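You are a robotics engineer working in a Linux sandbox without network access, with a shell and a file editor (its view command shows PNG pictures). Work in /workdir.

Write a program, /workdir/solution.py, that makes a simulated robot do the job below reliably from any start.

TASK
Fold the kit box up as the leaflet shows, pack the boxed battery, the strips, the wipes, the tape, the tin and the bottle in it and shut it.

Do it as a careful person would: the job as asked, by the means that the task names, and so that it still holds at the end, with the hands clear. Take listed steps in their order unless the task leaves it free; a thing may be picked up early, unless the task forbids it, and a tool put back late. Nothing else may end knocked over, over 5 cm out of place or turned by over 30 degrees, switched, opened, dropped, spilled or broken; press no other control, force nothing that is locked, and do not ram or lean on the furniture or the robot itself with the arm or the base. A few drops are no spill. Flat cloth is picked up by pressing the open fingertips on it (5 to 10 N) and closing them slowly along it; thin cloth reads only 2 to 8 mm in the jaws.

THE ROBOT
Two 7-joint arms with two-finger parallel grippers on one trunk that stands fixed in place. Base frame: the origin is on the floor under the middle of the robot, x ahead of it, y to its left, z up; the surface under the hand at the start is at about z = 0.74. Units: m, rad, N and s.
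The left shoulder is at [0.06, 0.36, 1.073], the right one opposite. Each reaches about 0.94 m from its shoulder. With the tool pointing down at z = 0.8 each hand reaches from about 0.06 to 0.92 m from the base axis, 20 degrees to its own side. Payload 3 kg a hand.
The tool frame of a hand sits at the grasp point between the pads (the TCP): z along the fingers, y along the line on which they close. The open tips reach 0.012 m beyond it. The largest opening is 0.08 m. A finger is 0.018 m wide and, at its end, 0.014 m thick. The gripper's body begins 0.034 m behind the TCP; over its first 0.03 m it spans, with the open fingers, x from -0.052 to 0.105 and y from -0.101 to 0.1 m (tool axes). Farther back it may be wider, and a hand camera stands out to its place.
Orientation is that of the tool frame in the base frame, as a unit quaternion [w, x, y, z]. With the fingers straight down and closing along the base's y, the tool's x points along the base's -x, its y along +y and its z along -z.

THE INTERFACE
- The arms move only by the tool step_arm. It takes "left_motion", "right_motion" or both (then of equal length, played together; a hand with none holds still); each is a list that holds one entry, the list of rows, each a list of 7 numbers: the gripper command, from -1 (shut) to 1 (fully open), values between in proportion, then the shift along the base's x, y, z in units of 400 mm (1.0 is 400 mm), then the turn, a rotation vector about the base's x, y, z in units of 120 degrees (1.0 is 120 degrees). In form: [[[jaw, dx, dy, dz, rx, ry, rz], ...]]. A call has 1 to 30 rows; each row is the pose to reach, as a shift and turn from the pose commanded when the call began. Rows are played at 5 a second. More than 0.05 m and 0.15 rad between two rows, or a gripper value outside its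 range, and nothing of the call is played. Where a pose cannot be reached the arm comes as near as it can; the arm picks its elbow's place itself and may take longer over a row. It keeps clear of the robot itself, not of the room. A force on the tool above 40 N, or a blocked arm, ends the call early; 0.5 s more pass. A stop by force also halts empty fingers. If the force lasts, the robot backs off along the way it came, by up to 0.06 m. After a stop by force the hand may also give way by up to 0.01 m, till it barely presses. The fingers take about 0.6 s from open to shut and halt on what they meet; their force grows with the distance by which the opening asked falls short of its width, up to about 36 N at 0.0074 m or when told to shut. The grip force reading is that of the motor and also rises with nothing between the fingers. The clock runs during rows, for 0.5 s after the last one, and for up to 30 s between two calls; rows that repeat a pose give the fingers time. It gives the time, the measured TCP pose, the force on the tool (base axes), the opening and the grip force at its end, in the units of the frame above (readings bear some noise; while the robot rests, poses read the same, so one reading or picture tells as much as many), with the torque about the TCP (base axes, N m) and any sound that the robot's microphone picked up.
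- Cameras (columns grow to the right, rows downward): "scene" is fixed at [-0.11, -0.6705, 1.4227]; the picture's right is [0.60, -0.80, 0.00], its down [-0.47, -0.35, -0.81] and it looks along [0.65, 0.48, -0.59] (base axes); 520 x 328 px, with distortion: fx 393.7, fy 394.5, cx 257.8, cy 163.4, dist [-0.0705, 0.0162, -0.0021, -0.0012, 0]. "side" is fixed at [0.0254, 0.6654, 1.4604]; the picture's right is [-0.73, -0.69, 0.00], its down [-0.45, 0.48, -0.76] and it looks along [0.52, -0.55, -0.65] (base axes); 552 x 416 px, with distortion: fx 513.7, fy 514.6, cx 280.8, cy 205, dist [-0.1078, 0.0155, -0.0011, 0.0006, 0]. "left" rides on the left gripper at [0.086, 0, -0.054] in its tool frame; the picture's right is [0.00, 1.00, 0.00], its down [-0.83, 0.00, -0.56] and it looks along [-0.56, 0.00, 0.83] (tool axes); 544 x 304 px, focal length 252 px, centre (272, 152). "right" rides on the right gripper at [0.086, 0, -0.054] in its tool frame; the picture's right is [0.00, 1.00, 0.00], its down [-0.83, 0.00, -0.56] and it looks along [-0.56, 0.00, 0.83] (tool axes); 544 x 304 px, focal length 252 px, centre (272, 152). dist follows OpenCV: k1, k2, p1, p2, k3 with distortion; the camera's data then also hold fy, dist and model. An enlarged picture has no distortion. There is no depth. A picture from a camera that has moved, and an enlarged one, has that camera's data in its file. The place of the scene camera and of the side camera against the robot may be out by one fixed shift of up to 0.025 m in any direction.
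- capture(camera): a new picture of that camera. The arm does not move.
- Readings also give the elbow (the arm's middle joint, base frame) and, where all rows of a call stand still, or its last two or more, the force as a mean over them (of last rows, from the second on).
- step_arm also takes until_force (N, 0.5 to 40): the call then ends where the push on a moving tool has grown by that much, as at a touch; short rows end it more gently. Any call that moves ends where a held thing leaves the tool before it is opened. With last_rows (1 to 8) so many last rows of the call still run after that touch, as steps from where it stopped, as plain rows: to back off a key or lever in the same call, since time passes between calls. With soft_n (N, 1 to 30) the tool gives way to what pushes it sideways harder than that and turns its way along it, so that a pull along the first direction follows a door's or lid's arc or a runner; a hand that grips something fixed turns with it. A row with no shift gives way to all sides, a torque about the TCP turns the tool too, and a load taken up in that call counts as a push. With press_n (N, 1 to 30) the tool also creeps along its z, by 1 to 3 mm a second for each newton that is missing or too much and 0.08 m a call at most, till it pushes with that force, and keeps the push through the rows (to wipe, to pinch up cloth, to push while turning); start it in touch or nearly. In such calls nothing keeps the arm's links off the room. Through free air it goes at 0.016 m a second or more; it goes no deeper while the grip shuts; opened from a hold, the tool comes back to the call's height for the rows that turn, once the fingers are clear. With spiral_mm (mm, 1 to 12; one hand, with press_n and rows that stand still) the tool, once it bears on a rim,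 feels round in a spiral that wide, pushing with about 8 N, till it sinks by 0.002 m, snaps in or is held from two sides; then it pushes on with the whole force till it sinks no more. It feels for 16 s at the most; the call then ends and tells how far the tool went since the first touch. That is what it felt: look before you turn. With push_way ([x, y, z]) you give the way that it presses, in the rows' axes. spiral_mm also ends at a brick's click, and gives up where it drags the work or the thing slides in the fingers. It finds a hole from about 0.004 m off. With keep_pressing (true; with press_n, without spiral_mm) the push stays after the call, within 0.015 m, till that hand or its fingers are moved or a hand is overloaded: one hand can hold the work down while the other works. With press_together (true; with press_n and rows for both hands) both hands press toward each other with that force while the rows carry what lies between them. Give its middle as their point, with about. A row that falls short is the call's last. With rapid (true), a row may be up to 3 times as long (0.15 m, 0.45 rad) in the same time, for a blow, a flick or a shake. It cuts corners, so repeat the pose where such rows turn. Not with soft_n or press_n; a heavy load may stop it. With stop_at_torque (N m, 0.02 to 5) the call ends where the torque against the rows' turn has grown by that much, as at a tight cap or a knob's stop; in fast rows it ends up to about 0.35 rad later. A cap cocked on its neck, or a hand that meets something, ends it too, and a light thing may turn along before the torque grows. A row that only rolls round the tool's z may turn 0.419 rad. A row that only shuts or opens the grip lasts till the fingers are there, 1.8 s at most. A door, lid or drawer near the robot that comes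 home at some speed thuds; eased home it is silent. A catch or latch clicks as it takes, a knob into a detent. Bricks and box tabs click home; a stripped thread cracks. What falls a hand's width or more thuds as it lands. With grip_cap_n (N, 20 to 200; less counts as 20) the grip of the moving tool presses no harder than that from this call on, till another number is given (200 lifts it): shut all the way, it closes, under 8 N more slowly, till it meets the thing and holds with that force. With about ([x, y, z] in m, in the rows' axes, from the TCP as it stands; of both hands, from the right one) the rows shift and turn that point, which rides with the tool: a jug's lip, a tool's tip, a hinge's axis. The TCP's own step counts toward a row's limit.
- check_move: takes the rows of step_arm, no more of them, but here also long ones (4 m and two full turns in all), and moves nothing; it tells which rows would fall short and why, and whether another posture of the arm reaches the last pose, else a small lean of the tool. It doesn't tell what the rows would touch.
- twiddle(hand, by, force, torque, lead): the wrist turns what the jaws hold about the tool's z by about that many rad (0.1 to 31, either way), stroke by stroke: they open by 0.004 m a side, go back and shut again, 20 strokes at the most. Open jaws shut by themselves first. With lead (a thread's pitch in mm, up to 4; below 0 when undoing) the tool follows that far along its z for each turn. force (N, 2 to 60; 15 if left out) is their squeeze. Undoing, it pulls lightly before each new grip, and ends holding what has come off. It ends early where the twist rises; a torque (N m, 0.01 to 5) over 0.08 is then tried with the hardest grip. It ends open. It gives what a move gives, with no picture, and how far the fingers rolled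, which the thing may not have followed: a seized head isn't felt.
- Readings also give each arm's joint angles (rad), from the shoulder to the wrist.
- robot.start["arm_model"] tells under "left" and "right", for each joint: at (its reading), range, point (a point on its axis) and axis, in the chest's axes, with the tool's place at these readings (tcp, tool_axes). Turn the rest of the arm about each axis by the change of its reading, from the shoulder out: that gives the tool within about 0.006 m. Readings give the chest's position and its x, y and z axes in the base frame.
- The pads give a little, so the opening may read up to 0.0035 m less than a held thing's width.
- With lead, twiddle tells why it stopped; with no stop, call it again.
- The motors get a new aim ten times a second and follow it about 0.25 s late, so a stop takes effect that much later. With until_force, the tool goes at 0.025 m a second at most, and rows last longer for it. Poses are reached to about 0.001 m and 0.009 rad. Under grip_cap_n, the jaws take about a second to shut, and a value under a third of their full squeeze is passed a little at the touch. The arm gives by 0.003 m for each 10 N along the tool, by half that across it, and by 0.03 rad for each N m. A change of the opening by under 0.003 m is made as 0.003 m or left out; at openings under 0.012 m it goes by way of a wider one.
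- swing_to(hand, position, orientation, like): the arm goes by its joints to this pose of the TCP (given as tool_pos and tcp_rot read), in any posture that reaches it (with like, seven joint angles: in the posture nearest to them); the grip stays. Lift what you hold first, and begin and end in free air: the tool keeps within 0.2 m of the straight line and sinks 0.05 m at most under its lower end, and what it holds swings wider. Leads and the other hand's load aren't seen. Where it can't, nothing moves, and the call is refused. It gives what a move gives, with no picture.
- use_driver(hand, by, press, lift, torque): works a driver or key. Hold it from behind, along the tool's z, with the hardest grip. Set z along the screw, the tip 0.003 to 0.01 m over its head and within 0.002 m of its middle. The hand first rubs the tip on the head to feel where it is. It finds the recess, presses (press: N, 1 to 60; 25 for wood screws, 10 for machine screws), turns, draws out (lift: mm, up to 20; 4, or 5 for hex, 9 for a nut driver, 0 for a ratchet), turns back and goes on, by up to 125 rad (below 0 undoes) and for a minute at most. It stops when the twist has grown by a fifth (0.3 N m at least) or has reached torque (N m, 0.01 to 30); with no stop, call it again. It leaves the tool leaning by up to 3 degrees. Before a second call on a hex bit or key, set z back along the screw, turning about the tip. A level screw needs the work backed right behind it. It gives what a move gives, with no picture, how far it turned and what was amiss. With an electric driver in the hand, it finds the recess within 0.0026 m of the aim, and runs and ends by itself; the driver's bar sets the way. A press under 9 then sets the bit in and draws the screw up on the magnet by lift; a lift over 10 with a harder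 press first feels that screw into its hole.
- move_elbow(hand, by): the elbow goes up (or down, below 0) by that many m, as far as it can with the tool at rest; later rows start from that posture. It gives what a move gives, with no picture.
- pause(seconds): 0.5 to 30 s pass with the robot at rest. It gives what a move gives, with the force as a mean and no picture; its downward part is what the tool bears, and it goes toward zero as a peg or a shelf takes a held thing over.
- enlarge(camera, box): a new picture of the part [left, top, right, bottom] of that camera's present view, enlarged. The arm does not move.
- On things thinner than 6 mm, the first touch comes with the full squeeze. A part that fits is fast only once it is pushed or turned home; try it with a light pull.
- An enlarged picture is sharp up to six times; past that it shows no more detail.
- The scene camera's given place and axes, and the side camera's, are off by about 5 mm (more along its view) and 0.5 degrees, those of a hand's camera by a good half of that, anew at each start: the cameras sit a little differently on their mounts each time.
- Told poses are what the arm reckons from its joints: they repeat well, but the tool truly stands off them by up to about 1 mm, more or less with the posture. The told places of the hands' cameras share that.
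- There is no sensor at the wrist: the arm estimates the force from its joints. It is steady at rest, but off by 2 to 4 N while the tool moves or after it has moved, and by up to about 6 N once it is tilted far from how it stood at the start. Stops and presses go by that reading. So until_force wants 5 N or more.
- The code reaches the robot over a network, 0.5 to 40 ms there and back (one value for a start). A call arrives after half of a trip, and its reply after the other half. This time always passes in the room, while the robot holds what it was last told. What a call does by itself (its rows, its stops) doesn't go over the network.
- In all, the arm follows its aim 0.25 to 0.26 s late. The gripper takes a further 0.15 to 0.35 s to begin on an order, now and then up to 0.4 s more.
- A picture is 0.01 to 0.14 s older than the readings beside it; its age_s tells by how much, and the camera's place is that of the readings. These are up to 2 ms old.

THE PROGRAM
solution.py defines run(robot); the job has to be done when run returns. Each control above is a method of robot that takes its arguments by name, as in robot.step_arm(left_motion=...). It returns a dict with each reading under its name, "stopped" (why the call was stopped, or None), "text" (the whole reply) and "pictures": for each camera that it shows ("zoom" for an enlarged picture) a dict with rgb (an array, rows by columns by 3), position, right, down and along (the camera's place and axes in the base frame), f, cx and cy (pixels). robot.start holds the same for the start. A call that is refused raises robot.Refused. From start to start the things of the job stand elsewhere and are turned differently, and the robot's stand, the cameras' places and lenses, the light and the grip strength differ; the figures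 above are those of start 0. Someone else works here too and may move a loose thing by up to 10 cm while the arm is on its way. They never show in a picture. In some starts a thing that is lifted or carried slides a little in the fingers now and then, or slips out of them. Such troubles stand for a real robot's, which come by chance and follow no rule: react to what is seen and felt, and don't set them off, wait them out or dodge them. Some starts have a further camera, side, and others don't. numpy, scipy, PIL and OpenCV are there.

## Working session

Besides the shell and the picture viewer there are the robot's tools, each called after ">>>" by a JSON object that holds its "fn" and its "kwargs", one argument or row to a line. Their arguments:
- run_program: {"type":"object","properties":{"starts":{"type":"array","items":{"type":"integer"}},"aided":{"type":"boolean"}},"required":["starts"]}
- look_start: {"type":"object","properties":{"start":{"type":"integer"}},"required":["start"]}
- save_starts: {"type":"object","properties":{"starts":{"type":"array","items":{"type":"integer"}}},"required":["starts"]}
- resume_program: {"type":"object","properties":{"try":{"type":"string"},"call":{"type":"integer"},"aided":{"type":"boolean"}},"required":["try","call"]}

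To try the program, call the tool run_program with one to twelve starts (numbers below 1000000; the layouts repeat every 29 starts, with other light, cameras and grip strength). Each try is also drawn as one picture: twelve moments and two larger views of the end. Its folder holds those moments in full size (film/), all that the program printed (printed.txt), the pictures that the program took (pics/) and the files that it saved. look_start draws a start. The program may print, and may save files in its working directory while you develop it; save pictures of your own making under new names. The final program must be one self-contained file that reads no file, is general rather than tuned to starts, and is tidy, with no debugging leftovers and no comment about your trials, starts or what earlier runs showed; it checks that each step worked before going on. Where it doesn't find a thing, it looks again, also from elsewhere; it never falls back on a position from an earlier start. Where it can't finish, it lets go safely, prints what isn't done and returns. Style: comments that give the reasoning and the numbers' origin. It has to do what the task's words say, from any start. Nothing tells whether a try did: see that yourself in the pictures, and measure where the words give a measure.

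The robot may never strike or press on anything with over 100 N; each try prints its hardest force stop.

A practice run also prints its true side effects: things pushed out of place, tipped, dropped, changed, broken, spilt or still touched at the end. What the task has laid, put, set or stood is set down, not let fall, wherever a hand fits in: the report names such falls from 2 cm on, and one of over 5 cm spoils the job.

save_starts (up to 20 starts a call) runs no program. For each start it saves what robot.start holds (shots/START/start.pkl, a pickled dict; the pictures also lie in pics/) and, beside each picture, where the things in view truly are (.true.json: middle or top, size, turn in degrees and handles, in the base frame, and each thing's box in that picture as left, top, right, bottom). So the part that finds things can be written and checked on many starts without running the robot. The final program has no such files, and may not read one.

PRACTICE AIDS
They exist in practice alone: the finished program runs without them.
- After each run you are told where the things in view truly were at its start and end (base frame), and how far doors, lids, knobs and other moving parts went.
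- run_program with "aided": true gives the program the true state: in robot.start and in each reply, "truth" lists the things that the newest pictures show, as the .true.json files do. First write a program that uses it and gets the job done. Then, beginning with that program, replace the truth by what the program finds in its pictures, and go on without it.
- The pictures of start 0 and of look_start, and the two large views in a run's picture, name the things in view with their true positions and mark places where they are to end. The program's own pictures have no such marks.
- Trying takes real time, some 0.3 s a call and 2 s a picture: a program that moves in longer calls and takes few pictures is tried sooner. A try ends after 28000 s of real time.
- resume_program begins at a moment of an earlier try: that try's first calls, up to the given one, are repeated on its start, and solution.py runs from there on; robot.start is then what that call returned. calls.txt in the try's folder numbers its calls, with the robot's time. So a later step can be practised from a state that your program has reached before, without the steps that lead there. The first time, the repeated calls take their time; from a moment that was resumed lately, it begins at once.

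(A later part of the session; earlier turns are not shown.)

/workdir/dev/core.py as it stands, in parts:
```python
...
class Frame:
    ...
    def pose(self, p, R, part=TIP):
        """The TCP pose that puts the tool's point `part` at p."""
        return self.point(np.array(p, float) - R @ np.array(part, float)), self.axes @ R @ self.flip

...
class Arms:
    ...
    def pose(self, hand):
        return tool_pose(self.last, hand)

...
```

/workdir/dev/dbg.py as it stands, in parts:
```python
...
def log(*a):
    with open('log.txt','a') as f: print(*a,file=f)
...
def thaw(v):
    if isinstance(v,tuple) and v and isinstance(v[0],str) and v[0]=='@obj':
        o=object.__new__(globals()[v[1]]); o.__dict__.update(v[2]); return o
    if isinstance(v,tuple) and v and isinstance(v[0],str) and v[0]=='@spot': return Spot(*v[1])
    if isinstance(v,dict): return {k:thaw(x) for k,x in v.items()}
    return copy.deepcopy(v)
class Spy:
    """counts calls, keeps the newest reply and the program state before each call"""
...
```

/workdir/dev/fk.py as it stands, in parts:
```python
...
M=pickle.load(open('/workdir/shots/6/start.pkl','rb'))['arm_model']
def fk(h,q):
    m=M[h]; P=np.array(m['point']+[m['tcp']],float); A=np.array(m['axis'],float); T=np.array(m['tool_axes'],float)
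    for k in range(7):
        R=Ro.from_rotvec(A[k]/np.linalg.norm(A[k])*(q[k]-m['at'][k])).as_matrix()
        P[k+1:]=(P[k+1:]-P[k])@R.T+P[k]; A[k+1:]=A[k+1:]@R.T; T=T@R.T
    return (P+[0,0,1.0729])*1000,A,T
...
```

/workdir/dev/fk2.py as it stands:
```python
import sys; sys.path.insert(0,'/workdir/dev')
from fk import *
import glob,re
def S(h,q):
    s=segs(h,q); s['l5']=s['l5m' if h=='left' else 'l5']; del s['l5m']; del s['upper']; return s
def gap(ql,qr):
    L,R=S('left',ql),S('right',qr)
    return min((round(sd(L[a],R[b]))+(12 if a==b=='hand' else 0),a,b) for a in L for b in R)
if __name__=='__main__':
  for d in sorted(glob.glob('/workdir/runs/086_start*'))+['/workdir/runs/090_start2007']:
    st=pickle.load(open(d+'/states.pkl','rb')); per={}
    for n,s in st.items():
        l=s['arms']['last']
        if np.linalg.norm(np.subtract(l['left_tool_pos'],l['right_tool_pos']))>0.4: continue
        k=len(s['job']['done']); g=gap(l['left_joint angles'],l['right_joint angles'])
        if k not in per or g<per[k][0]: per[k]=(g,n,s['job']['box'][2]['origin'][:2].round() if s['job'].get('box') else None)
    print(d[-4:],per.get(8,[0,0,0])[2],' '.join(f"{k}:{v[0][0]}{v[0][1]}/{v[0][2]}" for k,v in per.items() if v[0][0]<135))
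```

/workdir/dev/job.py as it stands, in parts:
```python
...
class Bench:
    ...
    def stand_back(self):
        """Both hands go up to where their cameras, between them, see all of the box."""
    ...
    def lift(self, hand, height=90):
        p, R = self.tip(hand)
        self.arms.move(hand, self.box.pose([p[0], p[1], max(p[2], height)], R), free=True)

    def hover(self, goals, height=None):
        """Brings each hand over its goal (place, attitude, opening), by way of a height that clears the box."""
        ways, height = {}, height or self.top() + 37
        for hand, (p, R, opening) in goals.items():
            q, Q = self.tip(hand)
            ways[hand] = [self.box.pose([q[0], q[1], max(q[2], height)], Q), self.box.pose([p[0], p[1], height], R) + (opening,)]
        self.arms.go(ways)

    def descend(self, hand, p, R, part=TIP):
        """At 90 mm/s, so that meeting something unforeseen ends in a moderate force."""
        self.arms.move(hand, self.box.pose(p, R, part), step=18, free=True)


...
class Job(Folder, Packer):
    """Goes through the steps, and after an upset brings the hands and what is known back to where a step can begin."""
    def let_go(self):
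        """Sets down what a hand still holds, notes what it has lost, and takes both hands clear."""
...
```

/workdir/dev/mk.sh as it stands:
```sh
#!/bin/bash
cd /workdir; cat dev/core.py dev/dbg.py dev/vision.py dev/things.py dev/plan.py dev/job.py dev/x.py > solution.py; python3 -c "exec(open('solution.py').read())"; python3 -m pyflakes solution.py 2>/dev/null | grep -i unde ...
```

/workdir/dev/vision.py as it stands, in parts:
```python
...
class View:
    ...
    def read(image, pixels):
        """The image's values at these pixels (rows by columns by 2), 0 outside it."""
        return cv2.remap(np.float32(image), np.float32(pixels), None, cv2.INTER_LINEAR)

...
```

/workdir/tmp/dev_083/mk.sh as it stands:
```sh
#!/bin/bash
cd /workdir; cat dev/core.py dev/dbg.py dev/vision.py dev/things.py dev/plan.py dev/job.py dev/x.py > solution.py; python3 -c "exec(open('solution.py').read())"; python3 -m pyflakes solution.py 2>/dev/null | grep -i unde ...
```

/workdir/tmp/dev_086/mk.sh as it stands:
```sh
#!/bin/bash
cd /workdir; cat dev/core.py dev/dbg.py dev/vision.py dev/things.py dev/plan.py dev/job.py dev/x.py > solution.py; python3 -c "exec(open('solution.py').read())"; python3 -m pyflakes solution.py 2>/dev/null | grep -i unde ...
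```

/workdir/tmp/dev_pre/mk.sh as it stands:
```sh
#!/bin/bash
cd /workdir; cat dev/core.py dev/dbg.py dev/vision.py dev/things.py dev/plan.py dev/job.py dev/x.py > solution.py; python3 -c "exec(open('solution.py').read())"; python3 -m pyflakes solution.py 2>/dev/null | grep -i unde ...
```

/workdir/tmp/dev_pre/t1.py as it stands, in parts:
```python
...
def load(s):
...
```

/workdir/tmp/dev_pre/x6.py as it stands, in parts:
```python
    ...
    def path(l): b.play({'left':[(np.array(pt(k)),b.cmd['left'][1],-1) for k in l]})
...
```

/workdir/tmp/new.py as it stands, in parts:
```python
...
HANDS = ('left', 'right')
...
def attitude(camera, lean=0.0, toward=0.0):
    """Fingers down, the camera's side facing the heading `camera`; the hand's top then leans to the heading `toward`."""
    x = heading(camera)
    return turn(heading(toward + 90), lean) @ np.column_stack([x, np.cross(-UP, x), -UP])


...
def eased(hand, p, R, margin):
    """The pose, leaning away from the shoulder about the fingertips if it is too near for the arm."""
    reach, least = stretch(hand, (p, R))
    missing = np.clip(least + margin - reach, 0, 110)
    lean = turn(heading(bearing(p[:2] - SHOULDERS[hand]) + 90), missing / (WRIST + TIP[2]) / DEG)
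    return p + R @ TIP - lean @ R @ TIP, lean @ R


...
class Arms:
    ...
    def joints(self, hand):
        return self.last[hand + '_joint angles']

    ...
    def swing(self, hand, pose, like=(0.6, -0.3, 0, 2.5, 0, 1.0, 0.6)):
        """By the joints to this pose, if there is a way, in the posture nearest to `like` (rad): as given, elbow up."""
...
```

```bash
cd /workdir && sed -n 1196,1300p dev/job.py; ls runs/089_start2007 runs/089_start2007/film; sed -n 225,262p runs/089_start2007/calls.txt | cut -c1-220
```

```text
            if abs(arms.joints(hand)[0]) > 2.75:
                p, R = arms.aim[hand]
                with contextlib.suppress(Upset):
                    arms.move(hand, (np.r_[p[:2], max(p[2], TABLE + 300)], R), step=20)
                arms.swing(hand, (np.array([440, 0.7 * SHOULDERS[hand][1], TABLE + 330]), attitude(180)))

    def take_stock(self, name):
        """Looks at what has come of the last attempt at this step, and takes up what has fallen."""
        if name in PANELS and name not in GUESSES:
            self.measure(name)
        elif name != 'lid':
            # A thing that has fallen on the lid may have knocked it down.
            self.inspect(*GUESSES.get('back' if name in ITEMS else name, ()))
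        for fallen in sorted(self.dropped):
            # In the last attempt, what lies in the tray may stay as it has fallen.
            if self.attempt < 5 or not self.in_tray(fallen):
                self.recover(fallen)

    def step(self, name):
        if name == 'survey':
            return self.survey()
        if self.attempt:
            if name == 'lid' and self.is_shut():
                return
            self.take_stock(name)
        if name in ITEMS and self.folds['back'] + self.folds['lid'] < 20:
            self.done.remove('back')
            raise Upset('the back wall has been knocked down')
        # From one item to the next the box stays where it is.
        if name not in ITEMS or name == 'battery' or self.attempt:
            self.make_room()
        if name in ITEMS:
            self.pack(name)
        elif name.startswith(('near', 'far')):
            {'side': self.fold_side, 'ear': self.fold_ear, 'wing': self.fold_wing}[name.split()[-1]](name)
        else:
            {'front': self.fold_front, 'flap': self.fold_flap, 'back': self.fold_back, 'count': self.count_items,
             'lid': self.shut}[name]()

    def work(self):
        """Goes through the steps in their order, with six attempts at each."""
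        attempts = collections.Counter()
        while len(self.done) < len(STEPS):
            name = next(name for name in STEPS if name not in self.done)
            self.attempt = attempts[name]
            attempts[name] += 1
            try:
                log(f'==== {name} #{self.robot.n} t={self.arms.last["clock"]:.0f}')  # DEV
                if self.attempt:
                    self.let_go()
                self.step(name)
                self.done.append(name)
                self.misses, self.arms.cramped = [], 0
            except Exception as why:
                # A refused call, or a picture that nothing can be made of, is dealt with like any other upset.
                log('!!!! UPSET', repr(why)[:110], [f.name for f in traceback.extract_tb(why.__traceback__)[2:]])  # DEV
                #F print(f'{name}, attempt {self.attempt + 1}: {why}')
                if 'out of reach' in str(why) and name in PANELS:
                    self.misses.append(self.box.origin)
                if self.attempt >= 5:
                    return self.give_up()
        print('The box is folded, packed and shut.')

    def give_up(self):
            self.let_go()
            self.arms.go({hand: [(np.r_[p[:2], max(p[2], TABLE + 260)], R)] for hand, (p, R) in self.arms.aim.items()})
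        print('Not done:', ', '.join(name for name in STEPS if name not in self.done))
runs/089_start2007:
calls.txt
film
film.png
pics
printed.txt
solution.py

runs/089_start2007/film:
00_0s.png
01_25s.png
02_52s.png
03_92s.png
04_116s.png
05_148s.png
06_188s.png
07_241s.png
08_300s.png
09_414s.png
10_512s.png
11_616s.png
225 412.3 s step_arm
226 413.6 s step_arm
227 414.6 s step_arm
228 415.7 s step_arm
229 417.6 s step_arm
230 419.8 s step_arm
231 419.8 s capture
232 419.9 s capture
233 425.2 s step_arm
234 425.3 s capture
235 425.3 s capture
236 426.7 s step_arm
237 428.3 s step_arm
238 430.1 s step_arm
239 431.2 s step_arm
240 432.3 s step_arm
241 433.4 s step_arm
242 433.5 s capture
243 435.1 s step_arm
244 435.8 s step_arm
245 437.3 s step_arm
246 438.9 s step_arm
247 440.2 s step_arm
248 443.8 s step_arm
249 447.1 s step_arm
250 447.1 s capture
251 447.2 s capture
252 452.3 s step_arm
253 452.4 s capture
254 452.4 s capture
255 453.9 s step_arm
256 455.4 s step_arm
257 457.3 s step_arm
258 458.4 s step_arm
259 459.6 s step_arm
260 460.7 s step_arm
261 460.8 s capture
262 462.4 s step_arm
```

```bash
cd /workdir && grep -n -i "plan\|attempt\|STOP\|swung\|Upset\|holding" runs/090_start2007/log.txt | cut -c1-260 | head -80
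```

```text
10:plan [385.  58.] 187 []
12:#26 holding: t=33 l(-40.3,-46.9,6.6) F(-3,1,26) op0.0 off(-2,-0,0d,tilt0) 
21:plan [428. 108.] 174 []
26:plan [428. 109.] 174 []
28:#70 holding: t=112 r(39.5,46.8,4.6) F(5,-1,28) op0.0 
37:plan [427. 108.] 174 []
39:#101 holding: t=171 r(-0.4,214.7,3.4) F(0,6,24) op0.0 
44:plan [426. 108.] 174 []
49:plan [427. 108.] 174 []
51:#129 holding: t=236 l(0.1,-169.7,3.7) F(-0,-3,26) op0.0 
56:plan [425. 109.] 175 []
61:plan [426. 109.] 175 []
63:#157 holding: t=295 r(0.1,27.5,4.4) F(0,4,24) op0.0 
68:   swung left [-0.6 -1.   1.   2.7  0.7  1.5 -0.3] [ 0.5 -0.6 -0.1  2.7  0.   1.2  0.3]
71:#184 holding: t=337 r(0.1,27.4,4.4) F(1,3,24) op0.0 
78:#210 holding: t=376 r(-0.5,259.4,4.5) F(-0,3,16) op0.0 inner=0 top=8 front=13
89:plan [426. 106.] 175 []
91:#240 holding: t=433 l(-0.3,194.9,6.4) F(0,-5,29) op0.0 
100:plan [426. 107.] 175 []
102:#271 holding: t=490 l(-81.8,223.9,5.8) F(-3,0,28) op0.0 flap=75
105:!!!! UPSET Upset('out of reach') ['fold_wing', 'fold_panel', 'meet_edge', 'go', 'play']
108:plan [380. 168.] 177 []
113:plan [379. 168.] 177 []
115:#302 holding: t=538 l(-82.0,223.7,6.0) F(-4,1,29) op0.0 
122:!!!! UPSET Upset('out of reach') ['fold_wing', 'fold_panel', 'move', 'play']
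124:   swung right [ 0.2 -0.5  0.7  2.6  0.5  1.2  0.6] [ 0.8 -0.4  0.1  2.6  0.2  1.1  0.8]
126:plan [444. 168.] 174 []
131:plan [443. 167.] 174 []
133:#346 holding: t=612 l(-81.7,224.4,5.9) F(-6,1,26) op0.0 off(-1,-1,0d,tilt0) 
136:!!!! UPSET Upset('out of reach') ['fold_wing', 'fold_panel', 'hover', 'go', 'play']
140:plan [380. 132.] 177 []
145:plan [379. 130.] 177 []
147:#377 holding: t=660 l(-82.2,224.2,6.0) F(-5,3,26) op0.0 off(-1,-1,0d,tilt0) 
150:!!!! UPSET Upset('out of reach') ['fold_wing', 'fold_panel', 'hover', 'go', 'play']
154:!!!! UPSET Upset('out of reach') ['take_stock', 'measure', 'inspect', 'stand_back', 'go', 'play']
158:!!!! UPSET Upset('out of reach') ['take_stock', 'measure', 'inspect', 'stand_back', 'go', 'play']
```

View /workdir/runs/089_start2007/film.png

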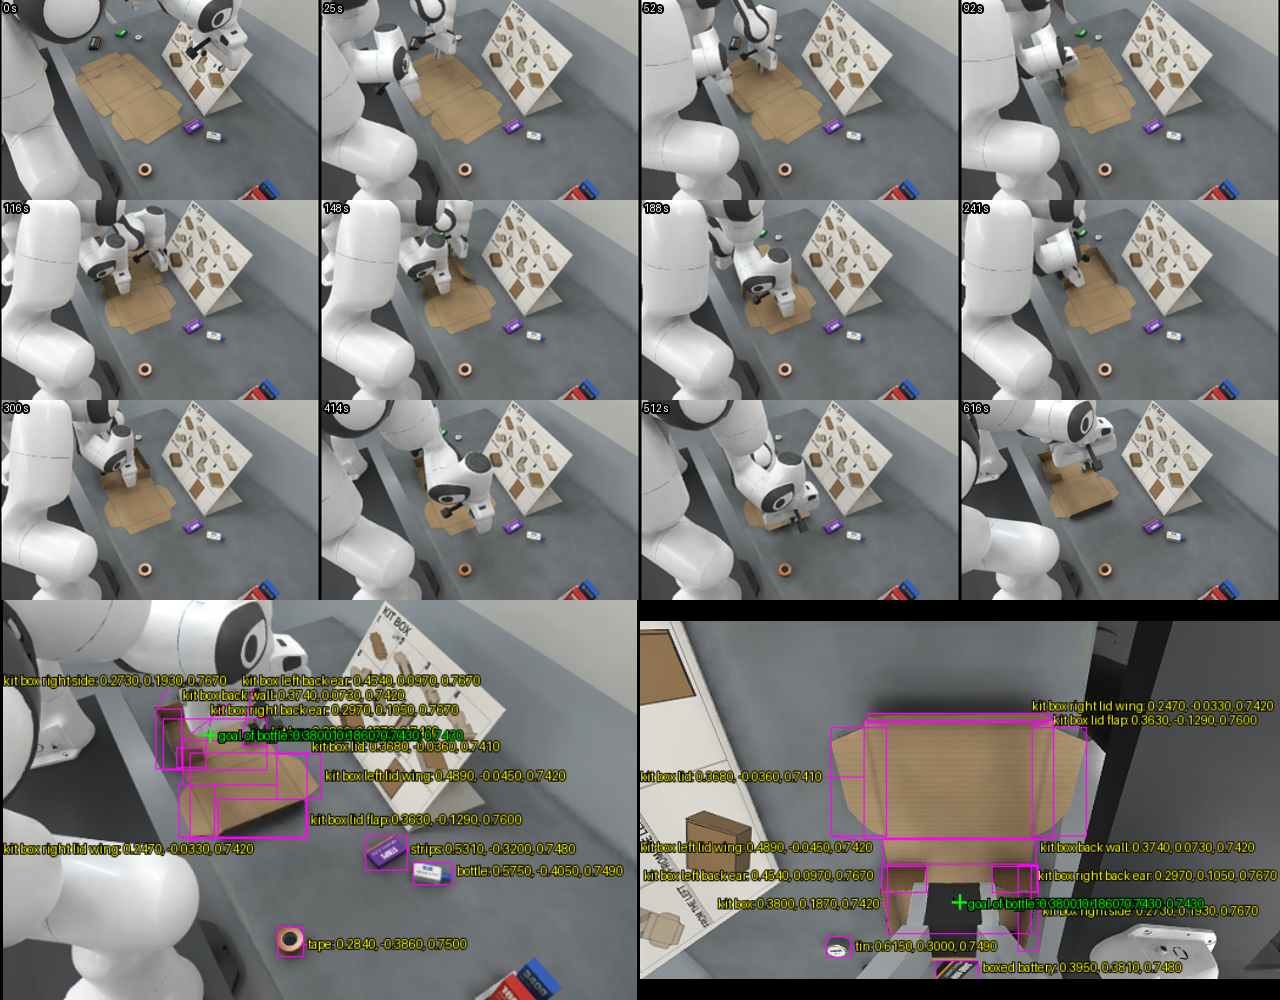

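```bash
cd /workdir && ls runs/091_start2007 runs/092_start2007 runs/093_start2007 runs/093_start2007/film; cat runs/093_start2007/printed.txt | head -30; cat runs/093_start2007/solution.py | tail -40
```

```text
runs/091_start2007:
calls.txt
film
film.png
printed.txt
solution.py

runs/092_start2007:
calls.txt
film
film.png
printed.txt
solution.py

runs/093_start2007:
calls.txt
film
film.png
printed.txt
solution.py

runs/093_start2007/film:
00_433s.png
01_433s.png
02_433s.png
03_458s.png
04_458s.png
05_458s.png
06_458s.png
07_458s.png
08_458s.png
09_458s.png
10_458s.png
11_458s.png
435.8 stopped in row 1 (left hand): the arm wa 27 [0.4071, -0.0852, 0.7573] [0.976, 0.061, -1.805] [1.3, 5.3, 27.0] [0.3907, -0.2427, 0.7829]
436.6 stopped in row 2 (right hand): the arm w 27 [0.4071, -0.0852, 0.7573] [0.976, 0.061, -1.805] [1.6, 5.4, 26.8] [0.3906, -0.2428, 0.7818]
437.3 stopped in row 1 (left hand): the arm wa 27 [0.4071, -0.0852, 0.7573] [0.976, 0.061, -1.805] [0.9, 5.3, 27.2] [0.3905, -0.2426, 0.782]
438.2  27 [0.4071, -0.0852, 0.7573] [0.976, 0.061, -1.803] [0.6, 4.9, 27.4] [0.3904, -0.2425, 0.7831]
439.0 stopped in row 2 (left hand): the arm wa 27 [0.4071, -0.0852, 0.7573] [0.976, 0.061, -1.805] [1.4, 5.1, 26.7] [0.3904, -0.2426, 0.7826]
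439.9  27 [0.4071, -0.0852, 0.7573] [0.976, 0.061, -1.805] [0.0, 5.0, 28.3] [0.3905, -0.2426, 0.7827]
440.7 stopped in row 2 (left hand): the arm wa 27 [0.4071, -0.0852, 0.7573] [0.976, 0.061, -1.805] [2.1, 4.9, 27.2] [0.3902, -0.2426, 0.7828]
441.6  27 [0.4071, -0.0853, 0.7573] [0.976, 0.063, -1.803] [0.7, 4.5, 26.5] [0.3904, -0.2425, 0.7829]
442.4 stopped in row 2 (left hand): the arm wa 27 [0.4071, -0.0853, 0.7573] [0.976, 0.061, -1.803] [3.1, 5.0, 25.1] [0.39, -0.2425, 0.783]
447.7  27 [0.407, -0.0853, 0.7573] [0.974, 0.061, -1.803] [1.4, 4.8, 26.3] [0.39, -0.2427, 0.7831]
453.1  27 [0.407, -0.0853, 0.7573] [0.974, 0.061, -1.803] [1.1, 4.9, 27.4] [0.3899, -0.2424, 0.7832]
458.4  27 [0.407, -0.0853, 0.7573] [0.974, 0.061, -1.803] [1.5, 4.7, 26.2] [0.3902, -0.2424, 0.783]
import numpy as np
def run(robot):
    def p(r):
        print(r['clock'], (r['stopped'] or '')[:40], r.get('left_still pressing with'), r['left_tool_pos'],r['left_joint angles'][4:],r['left_wrist_force'],r['right_tool_pos'])
    z=0.7827
    for goal in (0.76,0.76,0.76,0.783,0.76,0.783,0.76,0.783,0.76):
        dz=(goal-z)*1000
        r=robot.step_arm(right_motion=[[[-1,0,0,dz*k/400,0,0,0] for k in (.5,1)]]); p(r); z=r['right_tool_pos'][2]
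    for n in range(3):
        r=robot.step_arm(right_motion=[[[-1,0,0,a/400,0,0,0] for a in [5,10,15,20,15,10,5,0]*3]]); p(r)
```

```bash
cd /workdir && cat > dev/fk3.py <<'E'
import sys; sys.path.insert(0,'/workdir/dev')
from fk2 import *
from scipy.optimize import least_squares
exec(open('/workdir/dev/core.py').read())
RANGE=np.array(M['left']['range'])
def ik(h,pose,q0,fix,val):
    free=[k for k in range(7) if k!=fix]
    def full(x):
        q=np.zeros(7); q[free]=x; q[fix]=val; return q
    def res(x):
        P,A,T=fk(h,full(x)); return np.r_[(P[7]-pose[0])/200, Ro.from_matrix(T.T@pose[1].T).as_rotvec()]
    r=least_squares(res,np.clip(np.array(q0)[free],RANGE[free,0]+1e-3,RANGE[free,1]-1e-3),bounds=(RANGE[free,0],RANGE[free,1]))
    return (full(r.x),r.cost<1e-6)
def family(h,pose,q0,fix=4,vals=np.arange(-1.6,1.7,0.2)):
    out={}
    for seq in (sorted(v for v in vals if v>=q0[fix]),sorted((v for v in vals if v<q0[fix]),reverse=True)):
        q=np.array(q0)
        for v in seq:
            q2,ok=ik(h,pose,q,fix,v)
            if not ok: break
            q=q2; out[round(v,2)]=q
    return dict(sorted(out.items()))
def poseof(h,q):
    P,A,T=fk(h,q); return P[7],T.T
if __name__=='__main__':
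    ql=[0.52,0.661,0.436,2.19,0.976,0.061,-1.805]; qr=[0.508,0.216,-0.101,2.836,0.267,0.091,-1.328]
    print('flap, left family')
    for v,q in family('left',poseof('left',ql),ql).items(): print(v,q.round(2),fk('left',q)[0][3].round(),gap(q,qr))
    print('right family')
    for v,q in family('right',poseof('right',qr),qr).items(): print(v,q.round(2),fk('right',q)[0][3].round(),gap(ql,q))
    st=pickle.load(open('/workdir/runs/090_start2007/states.pkl','rb'))
    for n in (272,273):
        l=st[n]['arms']['last']; ql,qr=l['left_joint angles'],l['right_joint angles']
        print(n,'near wing',np.round(ql,2),np.round(qr,2),l['left_tool_pos'],l['right_tool_pos'])
        for v,q in family('left',poseof('left',ql),ql).items(): print(v,q.round(2),fk('left',q)[0][3].round(),gap(q,qr))
        for v,q in family('right',poseof('right',qr),qr).items(): print('   R',v,q.round(2),fk('right',q)[0][3].round(),gap(ql,q))
E
python3 dev/fk3.py
```

```text
flap, left family
-1.6 [-0.36  1.27  1.04  2.12 -1.6   0.53  0.03] [ 379.  404. 1126.] (201, 'hand', 'l7')
-1.4 [-0.19  1.05  0.86  2.13 -1.4   0.3   0.01] [ 367.  354. 1184.] (201, 'hand', 'l7')
-1.2 [-0.05  0.92  0.72  2.15 -1.2   0.15 -0.09] [ 352.  319. 1214.] (201, 'hand', 'l7')
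-1.0 [ 0.05  0.85  0.63  2.19 -1.    0.07 -0.22] [ 339.  297. 1230.] (201, 'hand', 'l7')
-0.8 [ 0.12  0.81  0.58  2.22 -0.8   0.02 -0.37] [ 329.  282. 1240.] (201, 'hand', 'l7')
-0.6 [ 0.17  0.78  0.56  2.24 -0.6  -0.01 -0.53] [ 322.  272. 1248.] (201, 'hand', 'l7')
-0.4 [ 0.2   0.76  0.55  2.27 -0.4  -0.03 -0.69] [ 315.  264. 1253.] (201, 'hand', 'l7')
-0.2 [ 0.23  0.75  0.55  2.28 -0.2  -0.04 -0.85] [ 309.  256. 1257.] (193, 'l5', 'l5')
-0.0 [ 0.26  0.73  0.56  2.28 -0.   -0.04 -1.02] [ 303.  250. 1261.] (174, 'l5', 'l5')
0.2 [ 0.29  0.72  0.56  2.28  0.2  -0.04 -1.18] [ 298.  243. 1264.] (155, 'l5', 'l5')
0.4 [ 0.33  0.71  0.56  2.27  0.4  -0.03 -1.35] [ 292.  235. 1267.] (138, 'l5', 'l5')
0.6 [ 0.37  0.7   0.54  2.24  0.6  -0.01 -1.51] [ 284.  227. 1270.] (123, 'l5', 'l5')
0.8 [ 0.44  0.68  0.5   2.22  0.8   0.02 -1.67] [ 274.  216. 1273.] (112, 'l5', 'l5')
1.0 [ 0.53  0.66  0.42  2.19  1.    0.07 -1.82] [ 260.  202. 1277.] (107, 'l5', 'l5')
1.2 [ 0.7   0.63  0.26  2.15  1.2   0.15 -1.95] [ 238.  182. 1282.] (106, 'l5', 'l5')
1.4 [ 0.99  0.61 -0.04  2.13  1.4   0.3  -2.05] [ 199.  153. 1284.] (108, 'l5', 'l5')
1.6 [ 1.43  0.69 -0.5   2.12  1.6   0.53 -2.07] [ 135.  111. 1270.] (109, 'l5', 'l5')
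right family
-1.6 [-1.29  1.04  1.25  2.7  -1.6   0.95 -0.14] [ 214. -613. 1212.] (171, 'l5', 'l6')
-1.4 [-1.08  0.65  1.11  2.7  -1.4   0.57 -0.18] [ 228. -519. 1303.] (171, 'l5', 'l6')
-1.2 [-0.82  0.43  0.89  2.73 -1.2   0.35 -0.27] [ 228. -447. 1339.] (171, 'l5', 'l6')
-1.0 [-0.56  0.32  0.66  2.76 -1.    0.23 -0.41] [ 224. -403. 1352.] (171, 'l5', 'l6')
-0.8 [-0.32  0.27  0.47  2.79 -0.8   0.16 -0.55] [ 218. -374. 1358.] (171, 'l5', 'l6')
-0.6 [-0.12  0.24  0.31  2.81 -0.6   0.12 -0.7 ] [ 213. -353. 1361.] (171, 'l5', 'l6')
-0.4 [ 0.05  0.22  0.19  2.83 -0.4   0.1  -0.84] [ 208. -338. 1363.] (164, 'l5', 'l5')
-0.2 [ 0.19  0.21  0.09  2.84 -0.2   0.09 -0.99] [ 203. -324. 1364.] (147, 'l5', 'l5')
-0.0 [ 0.33  0.21  0.01  2.84 -0.    0.08 -1.13] [ 199. -312. 1364.] (130, 'l5', 'l5')
0.2 [ 0.46  0.21 -0.07  2.84  0.2   0.09 -1.28] [ 195. -300. 1364.] (113, 'l5', 'l5')
0.4 [ 0.61  0.22 -0.17  2.83  0.4   0.1  -1.43] [ 190. -286. 1363.] (96, 'l5', 'l5')
0.6 [ 0.78  0.24 -0.29  2.81  0.6   0.12 -1.57] [ 184. -271. 1362.] (79, 'l5', 'l5')
0.8 [ 0.98  0.26 -0.45  2.79  0.8   0.16 -1.72] [ 175. -252. 1359.] (65, 'l5', 'l5')
1.0 [ 1.23  0.32 -0.65  2.76  1.    0.23 -1.86] [ 162. -226. 1353.] (55, 'l5', 'l5')
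1.2 [ 1.49  0.42 -0.89  2.73  1.2   0.35 -1.99] [ 137. -188. 1339.] (52, 'l5', 'l5')
1.4 [ 1.76  0.64 -1.1   2.7   1.4   0.57 -2.09] [  92. -132. 1304.] (54, 'l5', 'l5')
1.6 [ 1.97  1.03 -1.25  2.7   1.6   0.96 -2.12] [  22.  -67. 1213.] (55, 'l5', 'l5')
272 near wing [ 0.39  0.8   0.43  1.98  0.1   0.17 -1.1 ] [ 0.58 -0.16  0.37  3.    0.19  0.34 -0.71] [0.488, -0.1187, 0.7569] [0.2482, -0.1254, 0.842]
-1.6 [-0.35  1.55  1.22  1.86 -1.6   0.84 -0.18] [ 384.  396. 1050.] (154, 'hand', 'hand')
-1.4 [-0.25  1.34  1.06  1.86 -1.4   0.63 -0.19] [ 385.  369. 1107.] (154, 'hand', 'hand')
-1.2 [-0.14  1.18  0.92  1.88 -1.2   0.47 -0.25] [ 377.  340. 1148.] (154, 'hand', 'hand')
-1.0 [-0.04  1.06  0.79  1.9  -1.    0.36 -0.35] [ 366.  314. 1177.] (154, 'hand', 'hand')
-0.8 [ 0.05  0.98  0.7   1.93 -0.8   0.28 -0.46] [ 355.  292. 1196.] (154, 'hand', 'hand')
-0.6 [ 0.13  0.92  0.62  1.95 -0.6   0.23 -0.59] [ 344.  273. 1210.] (142, 'l5', 'hand')
-0.4 [ 0.21  0.88  0.56  1.97 -0.4   0.19 -0.73] [ 333.  257. 1220.] (129, 'l5', 'hand')
-0.2 [ 0.28  0.85  0.5   1.98 -0.2   0.18 -0.88] [ 322.  243. 1229.] (116, 'l5', 'hand')
-0.0 [ 0.35  0.82  0.45  1.98 -0.    0.17 -1.03] [ 312.  229. 1235.] (106, 'l5', 'hand')
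0.2 [ 0.43  0.79  0.4   1.98  0.2   0.18 -1.18] [ 300.  216. 1240.] (100, 'l5', 'hand')
0.4 [ 0.51  0.77  0.33  1.97  0.4   0.19 -1.33] [ 288.  201. 1245.] (98, 'l5', 'hand')
0.6 [ 0.61  0.76  0.24  1.95  0.6   0.23 -1.47] [ 273.  185. 1248.] (100, 'l5', 'hand')
0.8 [ 0.74  0.74  0.12  1.93  0.8   0.28 -1.6 ] [ 255.  167. 1250.] (107, 'l5', 'hand')
1.0 [ 0.91  0.75 -0.05  1.9   1.    0.36 -1.71] [ 232.  145. 1249.] (113, 'l5', 'hand')
1.2 [ 1.12  0.78 -0.28  1.88  1.2   0.47 -1.81] [ 202.  120. 1243.] (116, 'l5', 'hand')
1.4 [ 1.36  0.86 -0.56  1.86  1.4   0.63 -1.87] [ 163.   91. 1227.] (109, 'fore', 'l7')
1.6 [ 1.58  1.01 -0.84  1.86  1.6   0.84 -1.88] [ 118.   62. 1194.] (83, 'fore', 'l7')
   R -1.6 [ 2.08 -1.54 -1.65  2.87 -1.6   1.54  0.33] [ 286. -595. 1077.] (102, 'l5', 'hand')
   R -1.4 [ 2.11 -1.05 -1.59  2.88 -1.4   1.09  0.3 ] [ 271. -554. 1229.] (102, 'l5', 'hand')
   R -1.2 [ 2.09 -0.69 -1.53  2.9  -1.2   0.77  0.21] [ 231. -492. 1318.] (102, 'l5', 'hand')
   R -1.0 [ 2.04 -0.47 -1.43  2.93 -1.    0.58  0.09] [ 193. -442. 1359.] (102, 'l5', 'hand')
   R -0.8 [ 1.94 -0.34 -1.28  2.95 -0.8   0.47 -0.04] [ 163. -408. 1379.] (102, 'l5', 'hand')
   R -0.6 [ 1.78 -0.25 -1.07  2.97 -0.6   0.4  -0.18] [ 139. -383. 1389.] (102, 'l5', 'hand')
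   R -0.4 [ 1.56 -0.19 -0.79  2.99 -0.4   0.36 -0.32] [ 119. -364. 1394.] (102, 'l5', 'hand')
   R -0.2 [ 1.26 -0.16 -0.43  3.   -0.2   0.34 -0.45] [ 100. -348. 1397.] (102, 'l5', 'hand')
   R -0.0 [ 0.91 -0.15 -0.02  3.   -0.    0.33 -0.59] [  83. -334. 1398.] (102, 'l5', 'hand')
   R 0.2 [ 0.56 -0.16  0.39  3.    0.2   0.34 -0.72] [  65. -320. 1397.] (102, 'l5', 'hand')
   R 0.4 [ 0.25 -0.19  0.76  2.99  0.4   0.36 -0.85] [  45. -305. 1394.] (102, 'l5', 'hand')
   R 0.6 [ 0.02 -0.24  1.06  2.97  0.6   0.4  -0.99] [  22. -289. 1389.] (102, 'l5', 'hand')
   R 0.8 [-0.15 -0.33  1.27  2.95  0.8   0.47 -1.13] [  -7. -270. 1380.] (102, 'l5', 'hand')
   R 1.0 [-0.25 -0.47  1.43  2.93  1.    0.58 -1.26] [ -47. -248. 1360.] (102, 'l5', 'hand')
   R 1.2 [-0.31 -0.69  1.53  2.9   1.2   0.77 -1.38] [-104. -222. 1319.] (102, 'l5', 'hand')
   R 1.4 [-0.32 -1.04  1.59  2.88  1.4   1.09 -1.47] [-174. -196. 1231.] (102, 'l5', 'hand')
   R 1.6 [-0.3  -1.53  1.65  2.87  1.6   1.54 -1.5 ] [-218. -189. 1079.] (102, 'l5', 'hand')
273 near wing [ 0.39  0.8   0.43  1.98  0.1   0.17 -1.1 ] [ 0.57 -0.13  0.38  3.    0.18  0.32 -0.7 ] [0.488, -0.1187, 0.7569] [0.248, -0.1251, 0.8371]
-1.6 [-0.35  1.55  1.22  1.86 -1.6   0.84 -0.18] [ 384.  396. 1050.] (151, 'hand', 'hand')
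-1.4 [-0.25  1.34  1.06  1.86 -1.4   0.63 -0.19] [ 385.  369. 1107.] (151, 'hand', 'hand')
-1.2 [-0.14  1.18  0.92  1.88 -1.2   0.47 -0.25] [ 377.  340. 1148.] (151, 'hand', 'hand')
-1.0 [-0.04  1.06  0.79  1.9  -1.    0.36 -0.35] [ 366.  314. 1177.] (151, 'hand', 'hand')
-0.8 [ 0.05  0.98  0.7   1.93 -0.8   0.28 -0.46] [ 355.  292. 1196.] (151, 'hand', 'hand')
-0.6 [ 0.13  0.92  0.62  1.95 -0.6   0.23 -0.59] [ 344.  273. 1210.] (143, 'l5', 'hand')
-0.4 [ 0.21  0.88  0.56  1.97 -0.4   0.19 -0.73] [ 333.  257. 1220.] (129, 'l5', 'hand')
-0.2 [ 0.28  0.85  0.5   1.98 -0.2   0.18 -0.88] [ 322.  243. 1229.] (117, 'l5', 'hand')
-0.0 [ 0.35  0.82  0.45  1.98 -0.    0.17 -1.03] [ 312.  229. 1235.] (108, 'l5', 'hand')
0.2 [ 0.43  0.79  0.4   1.98  0.2   0.18 -1.18] [ 300.  216. 1240.] (102, 'l5', 'hand')
0.4 [ 0.51  0.77  0.33  1.97  0.4   0.19 -1.33] [ 288.  201. 1245.] (100, 'l5', 'hand')
0.6 [ 0.61  0.76  0.24  1.95  0.6   0.23 -1.47] [ 273.  185. 1248.] (103, 'l5', 'hand')
0.8 [ 0.74  0.74  0.12  1.93  0.8   0.28 -1.6 ] [ 255.  167. 1250.] (109, 'l5', 'hand')
1.0 [ 0.91  0.75 -0.05  1.9   1.    0.36 -1.71] [ 232.  145. 1249.] (115, 'l5', 'hand')
1.2 [ 1.12  0.78 -0.28  1.88  1.2   0.47 -1.81] [ 202.  120. 1243.] (119, 'l5', 'hand')
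1.4 [ 1.36  0.86 -0.56  1.86  1.4   0.63 -1.87] [ 163.   91. 1227.] (109, 'fore', 'l7')
1.6 [ 1.58  1.01 -0.84  1.86  1.6   0.84 -1.88] [ 118.   62. 1194.] (83, 'fore', 'l7')
   R -1.6 [ 2.09 -1.49 -1.66  2.87 -1.6   1.5   0.33] [ 288. -593. 1090.] (104, 'l5', 'hand')
   R -1.4 [ 2.12 -1.01 -1.61  2.87 -1.4   1.04  0.31] [ 271. -546. 1239.] (104, 'l5', 'hand')
   R -1.2 [ 2.12 -0.66 -1.56  2.9  -1.2   0.73  0.21] [ 231. -482. 1323.] (104, 'l5', 'hand')
   R -1.0 [ 2.08 -0.45 -1.47  2.92 -1.    0.55  0.09] [ 194. -433. 1362.] (104, 'l5', 'hand')
   R -0.8 [ 1.99 -0.31 -1.33  2.95 -0.8   0.44 -0.04] [ 165. -399. 1380.] (104, 'l5', 'hand')
   R -0.6 [ 1.84 -0.23 -1.13  2.97 -0.6   0.37 -0.18] [ 142. -375. 1389.] (104, 'l5', 'hand')
   R -0.4 [ 1.62 -0.17 -0.85  2.99 -0.4   0.34 -0.32] [ 122. -357. 1394.] (104, 'l5', 'hand')
   R -0.2 [ 1.3  -0.14 -0.47  3.   -0.2   0.32 -0.45] [ 104. -342. 1396.] (104, 'l5', 'hand')
   R -0.0 [ 0.92 -0.13 -0.03  3.   -0.    0.31 -0.58] [  87. -328. 1397.] (104, 'l5', 'hand')
   R 0.2 [ 0.52 -0.14  0.43  3.    0.2   0.32 -0.72] [  70. -314. 1396.] (104, 'l5', 'hand')
   R 0.4 [ 0.2  -0.17  0.82  2.99  0.4   0.34 -0.85] [  51. -300. 1394.] (104, 'l5', 'hand')
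   R 0.6 [-0.04 -0.22  1.11  2.97  0.6   0.37 -0.99] [  29. -285. 1389.] (104, 'l5', 'hand')
   R 0.8 [-0.19 -0.31  1.32  2.95  0.8   0.44 -1.13] [ 1.00e+00 -2.67e+02  1.38e+03] (104, 'l5', 'hand')
   R 1.0 [-0.29 -0.44  1.46  2.92  1.    0.55 -1.26] [ -38. -246. 1363.] (104, 'l5', 'hand')
   R 1.2 [-0.33 -0.65  1.55  2.9   1.2   0.73 -1.38] [ -94. -220. 1325.] (104, 'l5', 'hand')
   R 1.4 [-0.33 -1.    1.61  2.87  1.4   1.04 -1.47] [-166. -194. 1241.] (104, 'l5', 'hand')
   R 1.6 [-0.3  -1.49  1.66  2.87  1.6   1.5  -1.5 ] [-216. -187. 1092.] (104, 'l5', 'hand')
```

```bash
cd /workdir && grep -n "====" runs/090_start2007/log.txt | head -14; cat > dev/x.py <<'E'
def run(robot):
    st=pickle.load(open('/workdir/runs/090_start2007/states.pkl','rb'))[232]
    spy=Spy(robot,243,None); job=Job(spy); job.__dict__.update(thaw(st['job'])); spy.job=job
    a=job.arms; F,B=job.F,job.B
    def J(tag): log(tag,np.round(a.joints(F),2).tolist(),np.round(a.joints(B),2).tolist(),np.round(a.last[F+'_elbow'],3).tolist(),round(a.last['clock']))
    try:
        a.jaw={h:0 for h in HANDS}
        J('start'); job.let_go(); J('let go')
        R=attitude(-90,25,-90)
        for like in (None,(0.1,0.6,0.5,2.3,-0.8,0.3,-0.4),(-0.2,0.6,0.5,2.3,-1.3,0.5,0)):
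            job.stand_back(); J('back')
            if like:
                a.swing(F,eased(F,*job.box.pose([0,-110,260],R),20),like=like); J('swung')
            job.hover({F:((0,195),R,0),B:((0,350),attitude(90),0)}); J('hover')
            job.descend(F,[0,195,15],R); J('down')
            job.lift(F); J('up')
            if not like:
                for by in (-0.02,-0.02,-0.02):
                    a.last=spy.move_elbow(hand=F,by=by); J('elbow'); log(a.last['text'][:200].replace('\n',' | '), np.round(a.pose(F)[0]-a.aim[F][0],1))
                job.descend(F,[0,195,15],R); J('down')
                job.lift(F); J('up')
    except Exception: log(traceback.format_exc())
E
bash dev/mk.sh
```

```text
1:==== survey #0 t=0
9:==== near side #17 t=22
20:==== far side #48 t=77
36:==== near front ear #92 t=157
43:==== far front ear #110 t=196
48:==== near back ear #120 t=223
55:==== far back ear #138 t=258
60:==== front #148 t=284
88:==== flap #231 t=420
99:==== near wing #262 t=477
106:==== near wing #273 t=491
123:==== near wing #316 t=564
137:==== near wing #348 t=613
151:==== near wing #379 t=661
13:26:08
```

>>> {"fn": "resume_program", "kwargs": {
  "try": "089_start2007",
  "call": 243
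}}

```text
start 2007: the program ran to its end; ended at 499 s after 28 calls; force stops 0; side effects: none; picture: runs/094_start2007/film.png
truly, at the start (base frame, m): kit box middle [0.384, 0.058, 0.741], turned -173.0 degrees; boxed battery middle [0.395, 0.381, 0.748], turned 59.0 degrees; kit box inside top [0.385, 0.056, 0.743], turned -173.0 degrees; strips middle [0.531, -0.32, 0.748], turned -177.0 degrees; wipes middle [0.555, 0.391, 0.749], turned -144.0 degrees; tape middle [0.284, -0.386, 0.75], turned -44.0 degrees; tin middle [0.615, 0.3, 0.749], turned -176.0 degrees; bottle middle [0.575, -0.405, 0.749], turned -44.0 degrees; box leaflet middle [0.721, -0.103, 0.873], turned -97.0 degrees; kit box left front ear middle [0.502, 0.187, 0.741], turned to -0.0 degrees (shut 90.0, open 0.0); kit box left lid wing middle [0.531, -0.153, 0.741], turned to 0.0 degrees (shut 90.0, open 0.0); kit box left side middle [0.515, 0.073, 0.741], turned to 0.0 degrees (shut 90.0, open 0.0); kit box wall top middle [0.368, 0.2, 0.741], turned to -0.0 degrees (shut 90.0, open 0.0); kit box inner wall middle [0.365, 0.227, 0.741], turned to -0.0 degrees (shut 90.0, open 0.0); kit box front wall middle [0.371, 0.172, 0.741], turned to -0.0 degrees (shut 90.0, open 0.0); kit box lid flap middle [0.422, -0.268, 0.741], turned to 0.0 degrees (shut 90.0, open 0.0)
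truly, at the end (base frame, m): kit box middle [0.425, 0.104, 0.742], turned 174.0 degrees; boxed battery middle [0.395, 0.381, 0.748], turned 59.0 degrees; kit box inside top [0.425, 0.102, 0.743], turned 174.0 degrees; strips middle [0.531, -0.32, 0.748], turned -177.0 degrees; wipes middle [0.555, 0.391, 0.749], turned -144.0 degrees; tape middle [0.284, -0.386, 0.75], turned -44.0 degrees; tin middle [0.615, 0.3, 0.749], turned -176.0 degrees; bottle middle [0.575, -0.405, 0.749], turned -44.0 degrees; kit box lid flap middle [0.393, -0.223, 0.742], turned to 0.1 degrees (shut 90.0, open 0.0); kit box lid middle [0.403, -0.118, 0.741], turned to 0.0 degrees (shut 90.0, open 0.0); kit box back wall middle [0.414, -0.01, 0.742], turned to -0.0 degrees (shut 90.0, open 0.0); kit box left back ear middle [0.495, 0.01, 0.767], turned to 87.8 degrees (shut 90.0, open 0.0); kit box right back ear middle [0.338, 0.025, 0.767], turned to 88.4 degrees (shut 90.0, open 0.0); kit box left lid wing middle [0.524, -0.134, 0.742], turned to 0.2 degrees (shut 90.0, open 0.0); kit box right lid wing middle [0.282, -0.11, 0.742], turned to 0.2 degrees (shut 90.0, open 0.0); kit box left side middle [0.531, 0.093, 0.767], turned to 89.2 degrees (shut 90.0, open 0.0)
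truly, parts that move: kit box left front ear turns from 90 (shut) to 0 (open) degrees: -0 at the start, -0 to -0 on the way, -0 at the end; kit box left lid wing turns from 90 (shut) to 0 (open) degrees: 0 at the start, 0 to 0.2 on the way, 0.2 at the end; kit box left side turns from 90 (shut) to 0 (open) degrees: 0 at the start, 0 to 89.2 on the way, 89.2 at the end; kit box wall top turns from 90 (shut) to 0 (open) degrees: -0 at the start, -0 to 90.3 on the way, 90.3 at the end; kit box inner wall turns from 90 (shut) to 0 (open) degrees: -0 at the start, -0 to -0 on the way, -0 at the end; kit box front wall turns from 90 (shut) to 0 (open) degrees: -0 at the start, -0 to 89.4 on the way, 89.4 at the end; kit box lid flap turns from 90 (shut) to 0 (open) degrees: 0 at the start, 0 to 0.1 on the way, 0.1 at the end; kit box lid turns from 90 (shut) to 0 (open) degrees: 0.1 at the start, 0 to 0.1 on the way, 0 at the end
```

```bash
cd /workdir && cat runs/094_start2007/log.txt | cut -c1-330
```

```text
start [0.52, 0.66, 0.44, 2.19, 0.98, 0.06, -1.8] [0.51, 0.22, -0.1, 2.84, 0.27, 0.09, -1.33] [0.262, 0.204, 1.277] 435
let go [0.54, 0.6, 0.41, 2.22, 0.95, 0.11, -1.75] [0.59, 0.09, -0.22, 2.86, 0.12, 0.19, -1.22] [0.249, 0.207, 1.291] 438
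back [0.56, -0.56, -0.14, 2.74, -0.0, 1.16, 0.35] [0.57, -0.46, 0.14, 2.67, 0.23, 1.09, 0.66] [-0.019, 0.423, 1.384] 446
hover [0.65, 0.4, 0.28, 2.29, 0.9, 0.24, -1.63] [0.56, -0.02, -0.23, 2.86, -0.02, 0.3, -1.13] [0.202, 0.224, 1.334] 450
down [0.55, 0.62, 0.4, 2.2, 1.01, 0.09, -1.82] [0.56, -0.02, -0.23, 2.86, -0.02, 0.3, -1.13] [0.253, 0.204, 1.285] 452
up [0.63, 0.4, 0.3, 2.29, 0.88, 0.23, -1.62] [0.56, -0.02, -0.23, 2.86, -0.02, 0.3, -1.13] [0.204, 0.225, 1.333] 453
elbow [0.14, 0.51, 0.71, 2.36, 0.15, 0.11, -1.07] [0.56, -0.02, -0.23, 2.86, -0.02, 0.3, -1.13] [0.259, 0.278, 1.319] 454
clock: 454.3 | left_tool_pos: [0.4091, -0.0827, 0.841] | left_tcp_rot: [0.147, 0.722, 0.658, -0.158] | left_wrist_force: [1.2, -0.4, 2.0] | left_ft_torque: [0.22, -0.04, -0.18] | left_opening: 0.0 | left_finger_f [0.4 0.2 0.1]
elbow [-0.02, 0.59, 0.8, 2.35, -0.36, 0.12, -0.68] [0.56, -0.02, -0.23, 2.86, -0.02, 0.3, -1.13] [0.285, 0.306, 1.303] 456
clock: 455.6 | left_tool_pos: [0.4093, -0.083, 0.8411] | left_tcp_rot: [0.147, 0.722, 0.658, -0.158] | left_wrist_force: [0.7, 1.2, 2.4] | left_ft_torque: [0.03, 0.07, 0.02] | left_opening: 0.0 | left_finger_forc [ 0.6 -0.1  0.2]
elbow [-0.14, 0.68, 0.87, 2.31, -0.72, 0.18, -0.41] [0.56, -0.02, -0.23, 2.86, -0.02, 0.3, -1.13] [0.306, 0.331, 1.285] 457
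clock: 456.7 | left_tool_pos: [0.4087, -0.0837, 0.8415] | left_tcp_rot: [0.148, 0.722, 0.657, -0.157] | left_wrist_force: [0.0, 0.9, 2.3] | left_ft_torque: [-0.02, 0.06, 0.04] | left_opening: 0.0 | left_finger_fo [-0.  -0.8  0.6]
down [0.08, 0.8, 0.61, 2.23, -0.8, 0.04, -0.37] [0.56, -0.02, -0.23, 2.86, -0.02, 0.3, -1.13] [0.329, 0.29, 1.245] 458
up [-0.14, 0.68, 0.87, 2.31, -0.71, 0.18, -0.42] [0.56, -0.02, -0.23, 2.86, -0.02, 0.3, -1.13] [0.305, 0.33, 1.286] 459
   swung left [-1.9  0.8  2.3  2.7 -0.5  1.3  0.8] [ 0.5 -0.6 -0.1  2.7  0.   1.2  0.3]
back [0.52, -0.56, -0.1, 2.74, 0.02, 1.16, 0.34] [0.58, -0.45, 0.13, 2.67, 0.23, 1.09, 0.66] [-0.022, 0.416, 1.384] 472
   swung left [ 0.5 -0.6 -0.1  2.7  0.   1.2  0.3] [ 0.8 -0.5 -0.6  2.7  0.2  0.8 -1.6]
swung [0.84, -0.48, -0.64, 2.69, 0.22, 0.78, -1.56] [0.58, -0.45, 0.13, 2.67, 0.23, 1.09, 0.66] [0.04, 0.457, 1.384] 476
hover [1.29, 0.42, -0.37, 2.24, 1.26, 0.44, -1.83] [0.57, -0.03, -0.24, 2.87, -0.02, 0.3, -1.12] [0.144, 0.176, 1.33] 479
down [1.23, 0.62, -0.3, 2.14, 1.5, 0.43, -2.05] [0.57, -0.03, -0.24, 2.87, -0.02, 0.3, -1.12] [0.165, 0.135, 1.285] 481
up [1.31, 0.42, -0.39, 2.24, 1.26, 0.45, -1.83] [0.57, -0.03, -0.24, 2.87, -0.02, 0.3, -1.12] [0.142, 0.176, 1.33] 482
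back [1.06, -0.68, -0.63, 2.73, -0.3, 1.2, 0.62] [0.59, -0.46, 0.12, 2.67, 0.23, 1.09, 0.66] [0.03, 0.511, 1.361] 490
   swung left [ 1.1 -0.7 -0.6  2.7 -0.3  1.2  0.6] [ 1.  -0.6 -0.8  2.7  0.   0.8 -1.4]
swung [1.02, -0.55, -0.82, 2.7, 0.05, 0.77, -1.43] [0.59, -0.46, 0.12, 2.67, 0.23, 1.09, 0.66] [0.05, 0.492, 1.371] 493
hover [1.66, 0.53, -0.77, 2.22, 1.42, 0.62, -1.88] [0.58, -0.03, -0.25, 2.87, -0.02, 0.3, -1.13] [0.098, 0.144, 1.315] 497
down [1.56, 0.72, -0.65, 2.14, 1.63, 0.63, -2.05] [0.58, -0.03, -0.25, 2.87, -0.02, 0.3, -1.13] [0.113, 0.103, 1.267] 498
up [1.66, 0.53, -0.76, 2.22, 1.42, 0.62, -1.88] [0.58, -0.03, -0.25, 2.87, -0.02, 0.3, -1.13] [0.099, 0.144, 1.315] 499
```

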